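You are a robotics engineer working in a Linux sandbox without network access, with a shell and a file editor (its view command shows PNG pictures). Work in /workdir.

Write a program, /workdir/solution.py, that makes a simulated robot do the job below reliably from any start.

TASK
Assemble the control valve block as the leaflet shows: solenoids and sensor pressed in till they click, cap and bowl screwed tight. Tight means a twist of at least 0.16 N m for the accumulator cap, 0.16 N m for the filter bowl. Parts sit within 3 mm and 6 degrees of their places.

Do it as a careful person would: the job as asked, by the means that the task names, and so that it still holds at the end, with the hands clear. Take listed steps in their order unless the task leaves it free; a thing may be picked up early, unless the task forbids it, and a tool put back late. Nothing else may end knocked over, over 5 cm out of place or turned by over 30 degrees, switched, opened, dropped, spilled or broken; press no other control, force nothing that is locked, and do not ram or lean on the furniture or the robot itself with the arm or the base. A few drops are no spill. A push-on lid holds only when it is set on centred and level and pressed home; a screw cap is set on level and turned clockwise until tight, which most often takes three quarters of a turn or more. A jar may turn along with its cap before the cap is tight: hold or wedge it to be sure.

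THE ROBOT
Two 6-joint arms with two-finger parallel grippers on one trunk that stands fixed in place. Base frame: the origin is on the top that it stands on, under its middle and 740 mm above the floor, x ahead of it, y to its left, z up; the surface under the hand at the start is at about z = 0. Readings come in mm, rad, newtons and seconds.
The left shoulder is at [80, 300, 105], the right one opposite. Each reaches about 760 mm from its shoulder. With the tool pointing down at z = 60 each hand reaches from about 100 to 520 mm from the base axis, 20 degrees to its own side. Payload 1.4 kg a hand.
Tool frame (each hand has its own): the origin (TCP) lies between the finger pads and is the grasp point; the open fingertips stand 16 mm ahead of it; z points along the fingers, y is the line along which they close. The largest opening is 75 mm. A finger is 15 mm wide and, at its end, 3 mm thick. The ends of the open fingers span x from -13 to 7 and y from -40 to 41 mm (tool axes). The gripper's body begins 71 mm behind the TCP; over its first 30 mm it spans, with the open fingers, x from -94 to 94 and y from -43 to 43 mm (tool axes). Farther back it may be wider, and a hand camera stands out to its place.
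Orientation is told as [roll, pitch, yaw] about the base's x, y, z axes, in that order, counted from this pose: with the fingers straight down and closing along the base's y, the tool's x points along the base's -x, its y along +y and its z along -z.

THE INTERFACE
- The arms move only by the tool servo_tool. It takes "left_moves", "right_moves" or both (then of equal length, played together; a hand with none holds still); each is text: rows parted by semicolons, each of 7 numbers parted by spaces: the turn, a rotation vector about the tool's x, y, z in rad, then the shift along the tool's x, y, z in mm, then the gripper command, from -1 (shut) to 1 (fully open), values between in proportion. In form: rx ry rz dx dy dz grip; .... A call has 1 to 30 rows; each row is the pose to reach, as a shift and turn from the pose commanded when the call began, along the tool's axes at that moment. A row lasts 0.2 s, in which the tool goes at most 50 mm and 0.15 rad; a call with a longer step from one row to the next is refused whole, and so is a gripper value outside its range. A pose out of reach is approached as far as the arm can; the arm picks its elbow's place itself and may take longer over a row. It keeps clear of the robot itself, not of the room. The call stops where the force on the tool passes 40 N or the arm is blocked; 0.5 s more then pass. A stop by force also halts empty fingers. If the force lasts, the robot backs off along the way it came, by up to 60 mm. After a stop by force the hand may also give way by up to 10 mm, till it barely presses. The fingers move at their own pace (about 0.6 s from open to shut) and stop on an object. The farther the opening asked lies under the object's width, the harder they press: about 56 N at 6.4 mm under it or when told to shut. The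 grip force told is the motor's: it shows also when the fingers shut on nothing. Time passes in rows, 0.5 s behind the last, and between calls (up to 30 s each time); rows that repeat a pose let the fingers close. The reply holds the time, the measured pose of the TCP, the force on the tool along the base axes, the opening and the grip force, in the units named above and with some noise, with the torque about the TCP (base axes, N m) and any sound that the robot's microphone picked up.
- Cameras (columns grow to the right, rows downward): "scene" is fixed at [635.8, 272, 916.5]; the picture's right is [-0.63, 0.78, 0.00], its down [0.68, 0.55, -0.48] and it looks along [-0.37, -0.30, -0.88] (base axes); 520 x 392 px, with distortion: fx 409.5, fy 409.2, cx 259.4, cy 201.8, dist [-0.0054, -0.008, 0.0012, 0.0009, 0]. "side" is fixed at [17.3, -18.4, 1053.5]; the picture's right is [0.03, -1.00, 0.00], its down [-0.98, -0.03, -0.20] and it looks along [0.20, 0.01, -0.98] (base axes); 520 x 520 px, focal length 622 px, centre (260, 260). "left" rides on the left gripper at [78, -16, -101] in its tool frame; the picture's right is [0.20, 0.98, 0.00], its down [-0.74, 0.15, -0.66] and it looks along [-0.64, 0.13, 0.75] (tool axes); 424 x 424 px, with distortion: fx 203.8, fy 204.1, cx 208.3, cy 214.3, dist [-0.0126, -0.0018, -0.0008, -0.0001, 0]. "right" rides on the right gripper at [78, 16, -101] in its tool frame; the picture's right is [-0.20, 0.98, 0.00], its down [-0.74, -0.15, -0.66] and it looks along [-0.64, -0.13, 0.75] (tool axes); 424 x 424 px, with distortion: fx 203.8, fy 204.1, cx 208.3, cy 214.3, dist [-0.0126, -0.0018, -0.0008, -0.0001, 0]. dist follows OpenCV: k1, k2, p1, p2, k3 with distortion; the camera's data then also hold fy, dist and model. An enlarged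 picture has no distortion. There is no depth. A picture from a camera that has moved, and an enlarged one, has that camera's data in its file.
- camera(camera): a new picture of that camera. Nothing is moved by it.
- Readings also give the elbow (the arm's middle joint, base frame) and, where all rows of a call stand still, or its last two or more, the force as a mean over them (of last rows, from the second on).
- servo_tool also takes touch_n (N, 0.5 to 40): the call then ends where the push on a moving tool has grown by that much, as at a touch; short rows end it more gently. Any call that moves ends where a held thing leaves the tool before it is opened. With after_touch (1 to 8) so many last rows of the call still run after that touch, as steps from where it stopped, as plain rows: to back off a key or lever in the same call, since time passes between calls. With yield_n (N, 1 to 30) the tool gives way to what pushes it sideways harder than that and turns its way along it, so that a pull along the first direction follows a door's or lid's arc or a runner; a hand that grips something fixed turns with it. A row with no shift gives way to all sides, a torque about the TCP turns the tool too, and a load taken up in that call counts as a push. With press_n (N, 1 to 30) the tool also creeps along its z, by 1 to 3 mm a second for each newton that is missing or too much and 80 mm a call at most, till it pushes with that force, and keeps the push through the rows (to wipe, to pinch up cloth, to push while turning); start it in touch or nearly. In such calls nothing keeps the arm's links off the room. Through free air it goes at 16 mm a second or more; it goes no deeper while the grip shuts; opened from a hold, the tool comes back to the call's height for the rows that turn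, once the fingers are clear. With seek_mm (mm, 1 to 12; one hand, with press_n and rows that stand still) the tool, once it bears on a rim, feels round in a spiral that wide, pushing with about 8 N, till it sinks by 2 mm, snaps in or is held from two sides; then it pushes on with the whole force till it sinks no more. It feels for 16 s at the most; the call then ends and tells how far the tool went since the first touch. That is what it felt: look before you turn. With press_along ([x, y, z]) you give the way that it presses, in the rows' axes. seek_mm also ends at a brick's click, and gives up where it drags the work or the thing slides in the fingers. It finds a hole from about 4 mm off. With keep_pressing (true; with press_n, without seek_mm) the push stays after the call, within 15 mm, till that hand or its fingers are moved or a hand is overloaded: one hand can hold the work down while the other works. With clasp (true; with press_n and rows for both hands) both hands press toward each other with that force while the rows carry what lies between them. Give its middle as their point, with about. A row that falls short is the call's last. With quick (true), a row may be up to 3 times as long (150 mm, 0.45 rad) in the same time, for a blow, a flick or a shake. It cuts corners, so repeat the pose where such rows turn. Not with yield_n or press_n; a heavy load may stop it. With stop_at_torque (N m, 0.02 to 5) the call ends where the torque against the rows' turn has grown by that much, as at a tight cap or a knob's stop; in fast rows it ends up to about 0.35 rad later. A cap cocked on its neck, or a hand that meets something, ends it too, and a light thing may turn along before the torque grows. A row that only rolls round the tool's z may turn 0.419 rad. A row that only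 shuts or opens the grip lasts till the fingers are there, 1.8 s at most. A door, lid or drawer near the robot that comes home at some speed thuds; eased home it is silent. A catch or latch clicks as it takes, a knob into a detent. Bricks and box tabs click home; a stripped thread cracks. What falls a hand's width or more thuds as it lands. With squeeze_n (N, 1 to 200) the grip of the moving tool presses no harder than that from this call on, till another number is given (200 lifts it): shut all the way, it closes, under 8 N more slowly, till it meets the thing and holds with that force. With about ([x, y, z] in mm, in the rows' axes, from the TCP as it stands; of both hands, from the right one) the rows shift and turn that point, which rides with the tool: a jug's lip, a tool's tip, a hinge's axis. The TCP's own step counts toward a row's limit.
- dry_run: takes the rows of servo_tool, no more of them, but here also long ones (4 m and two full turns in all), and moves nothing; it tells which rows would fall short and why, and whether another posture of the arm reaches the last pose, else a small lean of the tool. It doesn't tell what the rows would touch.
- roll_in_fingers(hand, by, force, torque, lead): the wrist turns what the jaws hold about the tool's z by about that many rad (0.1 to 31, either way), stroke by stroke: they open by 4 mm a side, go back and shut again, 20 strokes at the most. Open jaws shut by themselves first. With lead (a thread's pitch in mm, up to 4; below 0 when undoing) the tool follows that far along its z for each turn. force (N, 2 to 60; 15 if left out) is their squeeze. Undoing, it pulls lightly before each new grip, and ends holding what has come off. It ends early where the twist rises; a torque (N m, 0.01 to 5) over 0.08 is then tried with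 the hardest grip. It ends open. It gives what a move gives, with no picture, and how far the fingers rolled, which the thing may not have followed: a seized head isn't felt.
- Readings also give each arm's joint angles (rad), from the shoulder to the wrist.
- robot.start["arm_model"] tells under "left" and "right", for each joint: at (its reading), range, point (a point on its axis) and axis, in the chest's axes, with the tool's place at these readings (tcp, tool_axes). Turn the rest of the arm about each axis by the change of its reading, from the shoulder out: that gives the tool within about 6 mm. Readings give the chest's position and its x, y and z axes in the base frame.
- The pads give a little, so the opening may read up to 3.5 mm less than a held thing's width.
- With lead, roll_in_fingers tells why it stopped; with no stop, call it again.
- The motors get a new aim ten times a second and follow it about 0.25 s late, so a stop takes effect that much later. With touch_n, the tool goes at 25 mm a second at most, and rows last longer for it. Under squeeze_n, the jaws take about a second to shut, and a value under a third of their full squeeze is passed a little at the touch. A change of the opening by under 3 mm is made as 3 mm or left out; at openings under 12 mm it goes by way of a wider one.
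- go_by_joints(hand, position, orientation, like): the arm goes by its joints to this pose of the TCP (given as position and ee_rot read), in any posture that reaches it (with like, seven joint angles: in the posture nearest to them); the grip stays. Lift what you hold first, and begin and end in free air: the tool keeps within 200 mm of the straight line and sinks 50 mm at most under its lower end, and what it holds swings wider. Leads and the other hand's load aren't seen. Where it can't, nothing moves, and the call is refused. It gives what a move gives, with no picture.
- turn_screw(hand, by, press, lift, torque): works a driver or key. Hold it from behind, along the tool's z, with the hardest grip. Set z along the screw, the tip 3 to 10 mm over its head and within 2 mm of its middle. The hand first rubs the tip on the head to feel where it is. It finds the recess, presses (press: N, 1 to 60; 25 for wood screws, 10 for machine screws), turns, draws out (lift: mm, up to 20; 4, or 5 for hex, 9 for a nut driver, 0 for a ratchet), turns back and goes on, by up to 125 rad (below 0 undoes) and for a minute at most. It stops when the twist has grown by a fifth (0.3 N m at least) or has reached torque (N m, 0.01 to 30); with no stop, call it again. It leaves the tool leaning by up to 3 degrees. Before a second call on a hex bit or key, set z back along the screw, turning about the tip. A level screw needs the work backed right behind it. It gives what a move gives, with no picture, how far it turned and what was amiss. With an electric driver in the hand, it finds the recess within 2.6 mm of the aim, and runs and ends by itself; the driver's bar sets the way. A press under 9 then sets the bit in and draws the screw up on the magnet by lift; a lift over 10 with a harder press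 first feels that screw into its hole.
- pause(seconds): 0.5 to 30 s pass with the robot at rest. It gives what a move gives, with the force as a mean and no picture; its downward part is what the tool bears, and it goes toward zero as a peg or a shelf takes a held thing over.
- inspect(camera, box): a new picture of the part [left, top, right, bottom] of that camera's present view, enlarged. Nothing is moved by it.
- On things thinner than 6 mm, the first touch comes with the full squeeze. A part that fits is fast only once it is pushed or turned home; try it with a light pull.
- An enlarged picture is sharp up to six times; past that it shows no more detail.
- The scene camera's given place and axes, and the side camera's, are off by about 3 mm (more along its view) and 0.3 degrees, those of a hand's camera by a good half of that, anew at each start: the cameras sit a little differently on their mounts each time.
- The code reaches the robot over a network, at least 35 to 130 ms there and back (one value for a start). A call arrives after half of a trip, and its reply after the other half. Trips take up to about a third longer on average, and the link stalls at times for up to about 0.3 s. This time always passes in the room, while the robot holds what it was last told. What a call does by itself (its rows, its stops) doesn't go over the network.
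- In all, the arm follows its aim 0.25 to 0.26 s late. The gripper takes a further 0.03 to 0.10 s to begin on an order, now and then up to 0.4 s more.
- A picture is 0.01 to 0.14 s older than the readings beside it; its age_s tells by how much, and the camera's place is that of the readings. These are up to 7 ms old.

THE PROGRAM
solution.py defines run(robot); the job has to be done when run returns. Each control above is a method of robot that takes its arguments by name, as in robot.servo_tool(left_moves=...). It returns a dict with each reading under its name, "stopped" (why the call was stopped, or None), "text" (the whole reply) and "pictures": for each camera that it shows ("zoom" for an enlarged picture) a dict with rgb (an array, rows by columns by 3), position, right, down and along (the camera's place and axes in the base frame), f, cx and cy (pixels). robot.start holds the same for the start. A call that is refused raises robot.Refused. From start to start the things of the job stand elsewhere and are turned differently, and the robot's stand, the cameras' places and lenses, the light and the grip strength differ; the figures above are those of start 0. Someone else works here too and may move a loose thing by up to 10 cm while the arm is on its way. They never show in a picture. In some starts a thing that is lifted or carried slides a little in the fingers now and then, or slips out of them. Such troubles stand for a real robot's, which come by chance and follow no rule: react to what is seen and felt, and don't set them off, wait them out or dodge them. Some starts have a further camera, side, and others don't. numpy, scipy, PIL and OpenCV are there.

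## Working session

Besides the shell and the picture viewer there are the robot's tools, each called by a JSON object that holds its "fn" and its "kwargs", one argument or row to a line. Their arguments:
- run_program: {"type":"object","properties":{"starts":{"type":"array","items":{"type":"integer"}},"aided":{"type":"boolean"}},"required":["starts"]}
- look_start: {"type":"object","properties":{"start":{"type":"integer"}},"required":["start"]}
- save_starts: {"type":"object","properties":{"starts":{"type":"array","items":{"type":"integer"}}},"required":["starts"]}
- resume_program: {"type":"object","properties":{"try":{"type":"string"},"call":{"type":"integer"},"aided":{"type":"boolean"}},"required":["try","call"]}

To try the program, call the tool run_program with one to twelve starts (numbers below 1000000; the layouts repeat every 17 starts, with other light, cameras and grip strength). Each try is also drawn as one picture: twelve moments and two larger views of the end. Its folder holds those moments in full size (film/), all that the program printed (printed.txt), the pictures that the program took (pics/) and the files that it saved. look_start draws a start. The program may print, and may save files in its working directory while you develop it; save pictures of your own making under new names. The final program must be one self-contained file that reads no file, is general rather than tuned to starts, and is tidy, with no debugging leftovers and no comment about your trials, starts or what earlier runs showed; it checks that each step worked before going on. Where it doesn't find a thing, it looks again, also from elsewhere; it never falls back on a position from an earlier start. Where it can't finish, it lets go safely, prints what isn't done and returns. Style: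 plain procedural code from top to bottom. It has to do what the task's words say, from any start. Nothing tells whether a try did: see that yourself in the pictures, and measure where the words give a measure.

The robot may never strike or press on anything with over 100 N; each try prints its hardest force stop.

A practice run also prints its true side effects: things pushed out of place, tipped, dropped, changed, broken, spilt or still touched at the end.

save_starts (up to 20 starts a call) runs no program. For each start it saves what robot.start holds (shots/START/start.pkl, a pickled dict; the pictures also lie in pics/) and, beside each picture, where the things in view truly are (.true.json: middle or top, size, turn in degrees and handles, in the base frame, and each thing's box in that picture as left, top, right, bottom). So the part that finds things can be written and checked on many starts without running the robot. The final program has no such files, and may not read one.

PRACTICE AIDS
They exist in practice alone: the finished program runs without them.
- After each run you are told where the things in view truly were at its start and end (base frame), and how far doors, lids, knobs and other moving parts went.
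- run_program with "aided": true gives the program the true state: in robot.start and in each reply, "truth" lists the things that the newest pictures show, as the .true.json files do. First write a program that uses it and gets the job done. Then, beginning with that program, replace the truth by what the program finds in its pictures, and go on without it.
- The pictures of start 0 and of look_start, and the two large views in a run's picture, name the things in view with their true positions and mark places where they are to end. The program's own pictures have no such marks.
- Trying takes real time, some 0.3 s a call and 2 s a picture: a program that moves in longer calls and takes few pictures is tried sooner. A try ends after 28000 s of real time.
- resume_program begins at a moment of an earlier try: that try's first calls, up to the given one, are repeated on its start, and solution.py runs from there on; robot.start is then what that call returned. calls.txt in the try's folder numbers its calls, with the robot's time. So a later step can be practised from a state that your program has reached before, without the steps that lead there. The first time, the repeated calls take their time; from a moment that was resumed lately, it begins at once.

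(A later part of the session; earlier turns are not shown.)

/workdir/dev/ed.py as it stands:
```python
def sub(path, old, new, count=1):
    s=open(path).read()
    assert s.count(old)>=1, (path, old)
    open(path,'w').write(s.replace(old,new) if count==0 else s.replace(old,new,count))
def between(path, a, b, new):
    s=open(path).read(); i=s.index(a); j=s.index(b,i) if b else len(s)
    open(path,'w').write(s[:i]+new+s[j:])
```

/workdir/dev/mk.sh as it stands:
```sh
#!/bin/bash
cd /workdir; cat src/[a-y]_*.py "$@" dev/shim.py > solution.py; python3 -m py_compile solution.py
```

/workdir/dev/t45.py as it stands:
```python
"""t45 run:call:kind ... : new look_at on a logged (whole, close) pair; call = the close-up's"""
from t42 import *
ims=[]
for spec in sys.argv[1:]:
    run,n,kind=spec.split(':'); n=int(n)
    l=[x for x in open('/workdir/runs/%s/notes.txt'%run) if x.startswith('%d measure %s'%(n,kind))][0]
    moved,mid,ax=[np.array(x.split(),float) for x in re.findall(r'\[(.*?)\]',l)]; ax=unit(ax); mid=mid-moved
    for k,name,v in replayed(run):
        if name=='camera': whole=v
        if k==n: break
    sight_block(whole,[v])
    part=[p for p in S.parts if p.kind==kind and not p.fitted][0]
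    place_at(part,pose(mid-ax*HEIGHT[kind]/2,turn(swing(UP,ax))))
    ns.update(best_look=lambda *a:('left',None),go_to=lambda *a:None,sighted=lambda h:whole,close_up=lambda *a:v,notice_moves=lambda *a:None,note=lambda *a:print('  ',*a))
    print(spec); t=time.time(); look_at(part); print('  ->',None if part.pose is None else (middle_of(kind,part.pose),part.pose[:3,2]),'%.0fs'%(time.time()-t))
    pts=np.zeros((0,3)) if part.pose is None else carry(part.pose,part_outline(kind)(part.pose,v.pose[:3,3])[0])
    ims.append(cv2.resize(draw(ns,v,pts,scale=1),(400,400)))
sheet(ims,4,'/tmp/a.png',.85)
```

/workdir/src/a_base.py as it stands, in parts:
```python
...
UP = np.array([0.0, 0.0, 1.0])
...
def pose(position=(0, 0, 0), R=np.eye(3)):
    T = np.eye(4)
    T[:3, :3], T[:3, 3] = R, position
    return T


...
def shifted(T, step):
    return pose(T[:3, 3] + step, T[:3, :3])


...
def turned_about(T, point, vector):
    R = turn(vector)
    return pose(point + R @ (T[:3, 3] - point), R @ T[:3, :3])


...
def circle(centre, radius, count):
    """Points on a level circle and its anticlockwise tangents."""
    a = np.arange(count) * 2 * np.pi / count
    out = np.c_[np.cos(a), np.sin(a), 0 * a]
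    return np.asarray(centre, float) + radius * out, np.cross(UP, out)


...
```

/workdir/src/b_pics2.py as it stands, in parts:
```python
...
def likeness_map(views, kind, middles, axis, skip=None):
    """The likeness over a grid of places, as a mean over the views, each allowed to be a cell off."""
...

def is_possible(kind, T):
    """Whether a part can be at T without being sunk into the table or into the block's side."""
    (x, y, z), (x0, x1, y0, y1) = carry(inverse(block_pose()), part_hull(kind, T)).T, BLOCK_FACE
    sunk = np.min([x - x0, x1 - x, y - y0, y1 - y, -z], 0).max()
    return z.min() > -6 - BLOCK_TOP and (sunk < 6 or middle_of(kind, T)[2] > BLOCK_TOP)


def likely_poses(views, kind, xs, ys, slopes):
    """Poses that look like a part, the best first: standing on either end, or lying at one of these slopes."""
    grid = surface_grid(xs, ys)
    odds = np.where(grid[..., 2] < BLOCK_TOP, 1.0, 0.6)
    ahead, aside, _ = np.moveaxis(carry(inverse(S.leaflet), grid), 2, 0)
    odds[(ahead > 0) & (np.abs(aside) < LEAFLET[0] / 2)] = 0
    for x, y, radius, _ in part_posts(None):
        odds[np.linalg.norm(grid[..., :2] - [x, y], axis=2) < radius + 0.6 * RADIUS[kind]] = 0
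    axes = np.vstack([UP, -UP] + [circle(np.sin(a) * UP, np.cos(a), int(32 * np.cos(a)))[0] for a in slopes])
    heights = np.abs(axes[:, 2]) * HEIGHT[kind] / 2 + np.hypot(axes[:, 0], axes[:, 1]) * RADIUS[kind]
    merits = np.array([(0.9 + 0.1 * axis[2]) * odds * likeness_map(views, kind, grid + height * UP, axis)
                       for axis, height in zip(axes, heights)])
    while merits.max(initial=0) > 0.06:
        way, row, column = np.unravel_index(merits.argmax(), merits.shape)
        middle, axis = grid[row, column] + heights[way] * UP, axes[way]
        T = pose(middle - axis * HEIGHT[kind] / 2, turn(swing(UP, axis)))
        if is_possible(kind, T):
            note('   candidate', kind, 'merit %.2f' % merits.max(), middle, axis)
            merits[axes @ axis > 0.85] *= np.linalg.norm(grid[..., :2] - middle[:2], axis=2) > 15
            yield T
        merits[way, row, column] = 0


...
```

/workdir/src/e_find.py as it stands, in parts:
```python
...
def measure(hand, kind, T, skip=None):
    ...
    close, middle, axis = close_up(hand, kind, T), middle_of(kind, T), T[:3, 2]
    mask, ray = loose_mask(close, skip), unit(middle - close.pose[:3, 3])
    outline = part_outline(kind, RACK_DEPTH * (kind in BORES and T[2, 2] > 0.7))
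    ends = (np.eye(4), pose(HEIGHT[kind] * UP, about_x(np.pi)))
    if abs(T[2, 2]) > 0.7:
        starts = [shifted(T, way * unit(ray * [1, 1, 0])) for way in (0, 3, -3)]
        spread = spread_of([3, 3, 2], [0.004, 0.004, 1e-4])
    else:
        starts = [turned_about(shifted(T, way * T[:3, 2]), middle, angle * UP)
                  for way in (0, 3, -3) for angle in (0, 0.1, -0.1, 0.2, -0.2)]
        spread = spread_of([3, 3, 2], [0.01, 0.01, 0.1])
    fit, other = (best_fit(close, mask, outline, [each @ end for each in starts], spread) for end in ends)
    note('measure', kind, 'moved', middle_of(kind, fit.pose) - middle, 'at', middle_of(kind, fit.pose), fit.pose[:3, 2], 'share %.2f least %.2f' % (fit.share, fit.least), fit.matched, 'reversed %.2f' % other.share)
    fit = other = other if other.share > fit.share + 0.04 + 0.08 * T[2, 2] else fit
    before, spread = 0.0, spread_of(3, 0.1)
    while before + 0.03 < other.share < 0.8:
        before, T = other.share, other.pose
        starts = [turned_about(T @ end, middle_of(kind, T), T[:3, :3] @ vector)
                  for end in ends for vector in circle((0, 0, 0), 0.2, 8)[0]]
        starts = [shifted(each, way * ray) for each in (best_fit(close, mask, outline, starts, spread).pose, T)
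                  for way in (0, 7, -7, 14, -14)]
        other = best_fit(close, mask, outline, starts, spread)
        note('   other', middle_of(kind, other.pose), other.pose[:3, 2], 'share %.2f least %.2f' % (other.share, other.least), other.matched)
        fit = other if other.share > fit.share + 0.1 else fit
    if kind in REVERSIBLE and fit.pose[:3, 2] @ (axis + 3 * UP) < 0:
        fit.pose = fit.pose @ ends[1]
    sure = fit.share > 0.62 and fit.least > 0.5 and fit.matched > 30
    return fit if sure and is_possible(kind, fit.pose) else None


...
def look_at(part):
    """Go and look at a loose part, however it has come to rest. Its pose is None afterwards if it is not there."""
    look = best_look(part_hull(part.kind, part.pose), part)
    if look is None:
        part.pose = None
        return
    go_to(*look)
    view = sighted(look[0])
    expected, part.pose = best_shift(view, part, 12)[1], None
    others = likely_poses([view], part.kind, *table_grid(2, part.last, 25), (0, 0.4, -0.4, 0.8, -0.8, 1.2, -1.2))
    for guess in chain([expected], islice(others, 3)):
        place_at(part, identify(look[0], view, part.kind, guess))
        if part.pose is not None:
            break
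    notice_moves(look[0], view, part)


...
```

```bash
cd /workdir; cat > /tmp/ed1.py <<'EOF'
from ed import *
sub('src/b_pics2.py','''def is_possible(''','''def leans(axis):
    """Whether a part with this axis neither stands nor lies flat."""
    return 0.15 < abs(axis[2]) < 0.98


def is_possible(''')
sub('src/b_pics2.py','''    merits = np.array([(0.9 + 0.1 * axis[2]) * odds * likeness_map(views, kind, grid + height * UP, axis)
                       for axis, height in zip(axes, heights)])
''','''    merits = np.array([likeness_map(views, kind, grid + height * UP, axis) * odds * (0.7 if leans(axis) else 1)
                       for axis, height in zip(axes, heights)])
''')
sub('src/e_find.py','''        starts = [turned_about(shifted(T, way * T[:3, 2]), middle, angle * UP)
                  for way in (0, 3, -3) for angle in (0, 0.1, -0.1, 0.2, -0.2)]
''','''        starts = [shifted(turned_about(T, middle, angle * UP), step)
                  for step in [np.zeros(3), *circle((0, 0, 0), 3.5, 6)[0]] for angle in (0, 0.1, -0.1, 0.2, -0.2)]
''')
sub('src/e_find.py',"sure = fit.share > 0.62 and","sure = fit.share > (0.72 if leans(fit.pose[:3, 2]) else 0.62) and")
sub('src/e_find.py',"islice(others, 3)","islice(others, 4)")
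EOF
PYTHONPATH=dev python3 /tmp/ed1.py; grep -n "leans" src/*.py; cd dev; export OMP_NUM_THREADS=1;  timeout 500 python3 t45.py 037_start33:93:piston 037_start33:156:piston 037_start33:105:piston 037_start14:965:cap 037_start14:100:piston 036_start1:123:cap 036_start12:222:cartridge 036_start3:203:cap 036_start3:924:red 037_start0:273:bowl 2>&1 | grep -v "shift\|candidate" | cut -c1-150
```

```text
src/b_pics2.py:268:def leans(axis):
src/b_pics2.py:290:    merits = np.array([likeness_map(views, kind, grid + height * UP, axis) * odds * (0.7 if leans(axis) else 1)
src/d_plan.py:225:    The hand is yawed so far across the part's direction, and leans along it.
src/d_plan.py:242:    leans = (0.7, 0.6, 0.78, 0.5, 0.37, 0.15, 0.0, -0.2, -0.4, -0.55, -0.63, -0.7)
src/d_plan.py:244:        found = [best_pick(hand, part, lean, opening) for hand, lean in product(HANDS, leans)]
src/d_plan.py:249:        ways = [(*place, 0, lean, (0, 0.25, -0.25, 0.5, -0.5)) for place, lean in product(places, leans)]
src/e_find.py:173:    sure = fit.share > (0.72 if leans(fit.pose[:3, 2]) else 0.62) and fit.least > 0.5 and fit.matched > 30
037_start33:93:piston
   measure piston moved [-0.25 -0.15  0.12] at [399.75 238.56  17.12] [0. 0. 1.] share 0.24 least 0.18 68 reversed 0.25
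      other [399.65 239.5   16.82] [0.02 0.29 0.96] share 0.40 least 0.37 106
      other [400.23 238.26  13.22] [0.01 0.48 0.88] share 0.44 least 0.36 115
      other [400.36 237.95  13.23] [0.02 0.32 0.95] share 0.47 least 0.42 125
   measure piston moved [ 0.11 -4.21  0.44] at [402.11 232.86  12.44] [-1.   -0.03 -0.  ] share 0.96 least 0.95 253 reversed 0.95
  -> (array([402.11, 232.86,  12.44]), array([-1.  , -0.03, -0.  ])) 6s
037_start33:156:piston
   measure piston moved [ 0.62 -0.49  0.36] at [403.62 238.44  17.36] [ 0. -0.  1.] share 0.26 least 0.18 72 reversed 0.26
      other [404.7  233.78   6.98] [-0.14  0.22  0.96] share 0.42 least 0.31 113
      other [405.2  234.33   8.84] [ 0.24 -0.36 -0.9 ] share 0.49 least 0.41 128
      other [403.34 237.69  14.8 ] [ 0.24 -0.37 -0.9 ] share 0.54 least 0.48 138
      other [403.36 237.66  14.78] [ 0.25 -0.37 -0.9 ] share 0.54 least 0.47 140
   measure piston moved [ 0.13 -4.65  0.65] at [402.13 232.75  12.65] [-1.   -0.03 -0.  ] share 0.95 least 0.92 254 reversed 0.95
  -> (array([402.13, 232.75,  12.65]), array([-1.  , -0.03, -0.  ])) 7s
037_start33:105:piston
   measure piston moved [2.66 1.33 0.18] at [245.16 324.03  17.18] [-0.  0.  1.] share 0.25 least 0.16 67 reversed 0.24
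      other [258.07 326.41   0.3 ] [ 0.31  0.03 -0.95] share 0.42 least 0.30 111
      other [261.92 327.02   0.48] [ 0.48  0.12 -0.87] share 0.59 least 0.57 136
      other [265.43 327.86  -5.8 ] [ 0.48  0.12 -0.87] share 0.60 least 0.57 136
   measure piston moved [-2.91 -0.38  0.37] at [257.09 346.64  20.93] [-0.7   0.    0.72] share 0.21 least 0.09 55 reversed 0.19
      other [258.81 345.92  22.81] [ 0.59  0.1  -0.8 ] share 0.50 least 0.43 114
      other [254.13 345.11  29.1 ] [ 0.59  0.1  -0.8 ] share 0.50 least 0.43 114
   measure piston moved [ 1.02 -0.02 -0.74] at [253.02 325.01  19.82] [-0.67 -0.2   0.72] share 0.24 least 0.18 64 reversed 0.24
      other [253.35 324.65  17.85] [ 0.71  0.09 -0.7 ] share 0.46 least 0.22 121
      other [255.86 324.99  14.65] [ 0.76  0.09 -0.64] share 0.44 least 0.18 117
   measure piston moved [ 0.09  0.76 -0.95] at [242.09 323.79  16.05] [ 0. -0.  1.] share 0.25 least 0.24 68 reversed 0.25
      other [254.62 326.24   5.03] [ 0.37  0.03 -0.93] share 0.39 least 0.26 100
      other [259.36 326.5    3.84] [ 0.49  0.12 -0.86] share 0.58 least 0.51 125
      other [258.14 326.04   7.27] [ 0.48  0.12 -0.87] share 0.64 least 0.59 142
      other [258.81 326.36   6.09] [ 0.48  0.13 -0.87] share 0.63 least 0.59 146
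   measure piston moved [-3.05  0.1   1.69] at [260.95 325.13  13.69] [ 1.    0.01 -0.  ] share 0.33 least 0.17 89 reversed 0.32
      other [264.14 325.22  13.15] [ 0.98  0.03 -0.18] share 0.33 least 0.16 88
  -> None 12s
037_start14:965:cap
   measure cap moved [ 2.21 -1.4   1.34] at [522.21  42.22  15.34] [0. 0. 1.] share 0.34 least 0.31 65 reversed 0.33
      other [521.46  43.16  17.06] [-0.03 -0.19  0.98] share 0.39 least 0.35 75
      other [519.92  43.88  18.4 ] [-0.16 -0.33  0.93] share 0.42 least 0.39 81
      other [530.37  38.37   8.31] [-0.01  0.28 -0.96] share 0.40 least 0.36 91
   measure cap moved [-0.13  0.19  1.22] at [511.87  45.82  20.72] [-0.97  0.23 -0.  ] share 0.41 least 0.37 80 reversed 0.40
      other [507.88  47.89  25.01] [ 0.95 -0.25  0.18] share 0.43 least 0.38 94
   measure cap moved [-0.79 -0.15  0.4 ] at [511.21  45.48  19.9 ] [ 0.99 -0.12  0.  ] share 0.40 least 0.35 84 reversed 0.41
      other [507.88  47.58  24.73] [ 0.96 -0.17  0.23] share 0.45 least 0.43 101
      other [509.87  46.42  22.97] [ 0.96 -0.19  0.21] share 0.45 least 0.42 100
   measure cap moved [0.14 0.13 1.27] at [514.14  45.77  20.77] [-0.05  1.    0.  ] share 0.85 least 0.78 151 reversed 0.57
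      like cap 0.27 0.11
  -> (array([514.14,  45.77,  20.77]), array([-0.05,  1.  ,  0.  ])) 9s
037_start14:100:piston
   measure piston moved [-0.93 -1.97  0.43] at [415.57 -22.67  17.43] [-0. -0.  1.] share 0.25 least 0.20 69 reversed 0.25
      other [410.71 -26.35  28.96] [-0.06 -0.2   0.98] share 0.36 least 0.31 96
      other [408.17 -28.33  33.87] [-0.2  -0.32  0.93] share 0.41 least 0.32 109
      other [406.85 -27.36  31.76] [-0.37 -0.32  0.87] share 0.59 least 0.47 120
      other [404.27 -29.6   37.92] [-0.37 -0.36  0.86] share 0.61 least 0.38 112
   measure piston moved [ 0.18 -0.14 -0.17] at [416.18 -22.36  16.83] [-0. -0.  1.] share 0.21 least 0.17 57 reversed 0.21
      other [412.86 -24.62  24.15] [-0.05 -0.17  0.98] share 0.36 least 0.30 97
      other [406.07 -30.59  39.63] [ 0.16  0.28 -0.95] share 0.40 least 0.33 107
      other [403.6  -32.79  45.14] [ 0.17  0.3  -0.94] share 0.39 least 0.34 102
   measure piston moved [ 0.02  0.79 -0.11] at [424.02 -17.44  11.89] [ 1.   -0.01  0.  ] share 0.88 least 0.83 236 reversed 0.88
  -> (array([424.02, -17.44,  11.89]), array([ 1.  , -0.01,  0.  ])) 9s
036_start1:123:cap
   measure cap moved [ 0.56  0.53 -0.05] at [214.56 266.92  13.95] [ 0. -0.  1.] share 0.30 least 0.26 59 reversed 0.32
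      other [215.68 266.94  13.11] [ 0.22  0.02 -0.97] share 0.51 least 0.48 99
      other [218.36 267.67   9.09] [ 0.25  0.03 -0.97] share 0.54 least 0.44 105
      other [215.72 266.8   14.01] [ 0.25  0.02 -0.97] share 0.55 least 0.50 106
   measure cap moved [2.09 1.   1.17] at [216.09 268.11  15.17] [ 0. -0. -1.] share 0.35 least 0.34 67 reversed 0.35
      other [216.3  267.53  13.32] [ 0.26  0.06 -0.96] share 0.59 least 0.54 113
      other [216.29 267.55  13.31] [ 0.26  0.06 -0.96] share 0.57 least 0.52 110
   measure cap moved [ 3.06  0.19 -0.51] at [217.06 267.31  13.49] [-0. -0.  1.] share 0.34 least 0.33 65 reversed 0.34
      other [217.53 267.28  12.79] [-0.05 -0.16  0.99] share 0.43 least 0.39 85
      other [217.45 267.75  13.4 ] [-0.17 -0.22  0.96] share 0.45 least 0.36 87
   measure cap moved [ 0.45  1.56 -0.3 ] at [218.45 268.67  23.33] [ 0.67  0.2  -0.72] share 0.73 least 0.60 128 reversed 0.49
      other [216.4  267.43  21.14] [ 0.49  0.1  -0.87] share 0.84 least 0.82 144
  -> (array([216.4 , 267.43,  21.14]), array([ 0.49,  0.1 , -0.87])) 6s
036_start12:222:cartridge
   measure cartridge moved [-0.34  0.28 -0.1 ] at [456.66 109.24  22.4 ] [ 0. -0.  1.] share 0.29 least 0.16 42 reversed 0.30
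      other [456.36 108.35  22.42] [-0.19  0.    0.98] share 0.33 least 0.19 49
      other [456.78 108.78  22.24] [-0.02  0.14  0.99] share 0.34 least 0.18 50
   measure cartridge moved [-0.49 -0.81  0.37] at [469.51  96.56  26.26] [-0.46  0.53  0.72] share 0.37 least 0.30 76 reversed 0.36
      other [469.76  97.5   24.74] [-0.52  0.46  0.72] share 0.89 least 0.84 179
  -> (array([469.76,  97.5 ,  24.74]), array([-0.52,  0.46,  0.72])) 4s
036_start3:203:cap
   measure cap moved [-3.48  0.7   4.23] at [500.02 200.89  18.23] [-0. -0.  1.] share 0.63 least 0.61 127 reversed 0.86
  -> (array([499.86, 200.92,  16.57]), array([ 0.,  0., -1.])) 0s
036_start3:924:red
   measure red moved [-1.1   1.57 -0.08] at [266.9  434.57  27.92] [-0.  0.  1.] share 0.87 least 0.64 54 reversed 0.73
      like red 0.18 0.18
   measure red moved [-1.57  1.53 -0.18] at [254.43 426.06  27.73] [ 0.3   0.2  -0.93] share 0.45 least 0.02 10 reversed 0.69
      other [259.16 428.39  28.72] [-0.49 -0.28  0.83] share 1.00 least 1.00 57
      like red 0.09 0.09
   measure red moved [0.74 1.   0.39] at [260.74 457.53  23.96] [-0.29  0.63  0.72] share 0.17 least 0.12 27 reversed 0.16
      other [260.23 460.41  23.93] [-0.29  0.5   0.82] share 0.20 least 0.15 33
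      other [260.38 463.06  23.72] [-0.17  0.69  0.71] share 0.30 least 0.26 43
      other [259.03 463.81  24.81] [-0.22  0.53  0.82] share 0.31 least 0.26 45
  -> None 5s
037_start0:273:bowl
   measure bowl moved [ 1.52  4.37 -0.93] at [ 315.02 -162.55   33.57] [0.15 0.99 0.01] share 0.43 least 0.42 73 reversed 0.44
      other [ 321.66 -159.06   22.38] [0.14 0.99 0.03] share 0.51 least 0.47 76
      other [ 321.77 -157.76   22.97] [ 0.11  0.99 -0.11] share 0.50 least 0.40 80
   measure bowl moved [ 2.05 -2.64 -0.04] at [ 310.05 -191.91   30.81] [ 0.05 -0.92 -0.39] share 0.51 least 0.39 104 reversed 0.53
      other [ 303.25 -194.45   35.06] [ 0.16 -0.89 -0.43] share 0.50 least 0.39 95
   measure bowl moved [-2.85 -3.87 -0.35] at [ 321.15 -193.14   30.5 ] [ 0.2  -0.9  -0.39] share 0.48 least 0.34 107 reversed 0.44
      other [ 321.96 -192.9    29.72] [ 0.23 -0.95 -0.19] share 0.49 least 0.30 107
   measure bowl moved [ 1.13 -3.1   1.04] at [ 315.13 -192.37   31.88] [0.06 0.92 0.39] share 0.54 least 0.38 90 reversed 0.50
      other [ 306.4  -192.98   42.24] [ 0.01 -0.96 -0.28] share 0.79 least 0.23 161
      other [ 306.15 -192.89   41.95] [ 0.01 -0.96 -0.28] share 0.82 least 0.33 166
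   measure bowl moved [-0.44 -0.45  0.57] at [ 343.56 -189.72   23.07] [ 0.37 -0.93  0.  ] share 0.45 least 0.21 79 reversed 0.41
      other [ 339.47 -189.96   28.01] [ 0.25 -0.96 -0.12] share 0.45 least 0.21 92
  -> None 12s
```

```bash
cd /workdir; sed -i 's/def leans(axis)/def is_leaning(axis)/; s/0.7 if leans(axis)/0.7 if is_leaning(axis)/' src/b_pics2.py; sed -i 's/0.72 if leans(/0.72 if is_leaning(/' src/e_find.py; python3 dev/final.py /tmp/f.py; awk 'length>120' /tmp/f.py; sh dev/mk.sh; cd dev; export OMP_NUM_THREADS=1 OPENBLAS_NUM_THREADS=1; (timeout 570 python3 t52.py a 037_start0 036_start1 036_start2 036_start3 037_start4 036_start5 037_start6 037_start7 035_start76 > /tmp/o1.txt 2>&1 &) ; timeout 570 python3 t52.py b 037_start9 036_start10 037_start11 036_start12 036_start13 037_start14 036_start15 037_start33; sleep 45; cat /tmp/o1.txt; mkdir -p bak39; cp ../src/*.py bak39/
```

```text
unused top: ['run']
unused local search_rings {'merit'}
unused local sight_block {'eye', 'T'}
undefined attempt {'tries'}
unused attrs {None} 2043 lines
037_start9 worst move 3 least merit 0.41 sensor 177 no direct plan []
036_start10 worst move 4 least merit 0.40 yellow 200 no direct plan []
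037_start11 worst move 0 least merit 0.44 piston 177 no direct plan []
036_start12 worst move 4 least merit 0.34 yellow 193 no direct plan []
036_start13 worst move 0 least merit 0.38 yellow 177 no direct plan []
037_start14 worst move 3 least merit 0.43 piston 201 no direct plan []
036_start15 worst move 0 least merit 0.38 green 170 no direct plan []
037_start33 worst move 0 least merit 0.33 piston 178 no direct plan []
037_start0 worst move 3 least merit 0.29 yellow 211 no direct plan []
036_start1 worst move 4 least merit 0.36 sensor 186 no direct plan []
036_start2 worst move 4 least merit 0.36 piston 0 no direct plan []
036_start3 worst move 0 least merit 0.36 sensor 193 no direct plan []
037_start4 worst move 0 least merit 0.39 piston 185 no direct plan []
036_start5 worst move 0 least merit 0.41 piston 203 no direct plan []
037_start6 worst move 0 least merit 0.35 yellow 196 no direct plan []
037_start7 worst move 0 least merit 0.35 yellow 184 no direct plan []
035_start76 worst move 0 least merit 0.24 sensor 156 no direct plan []
```

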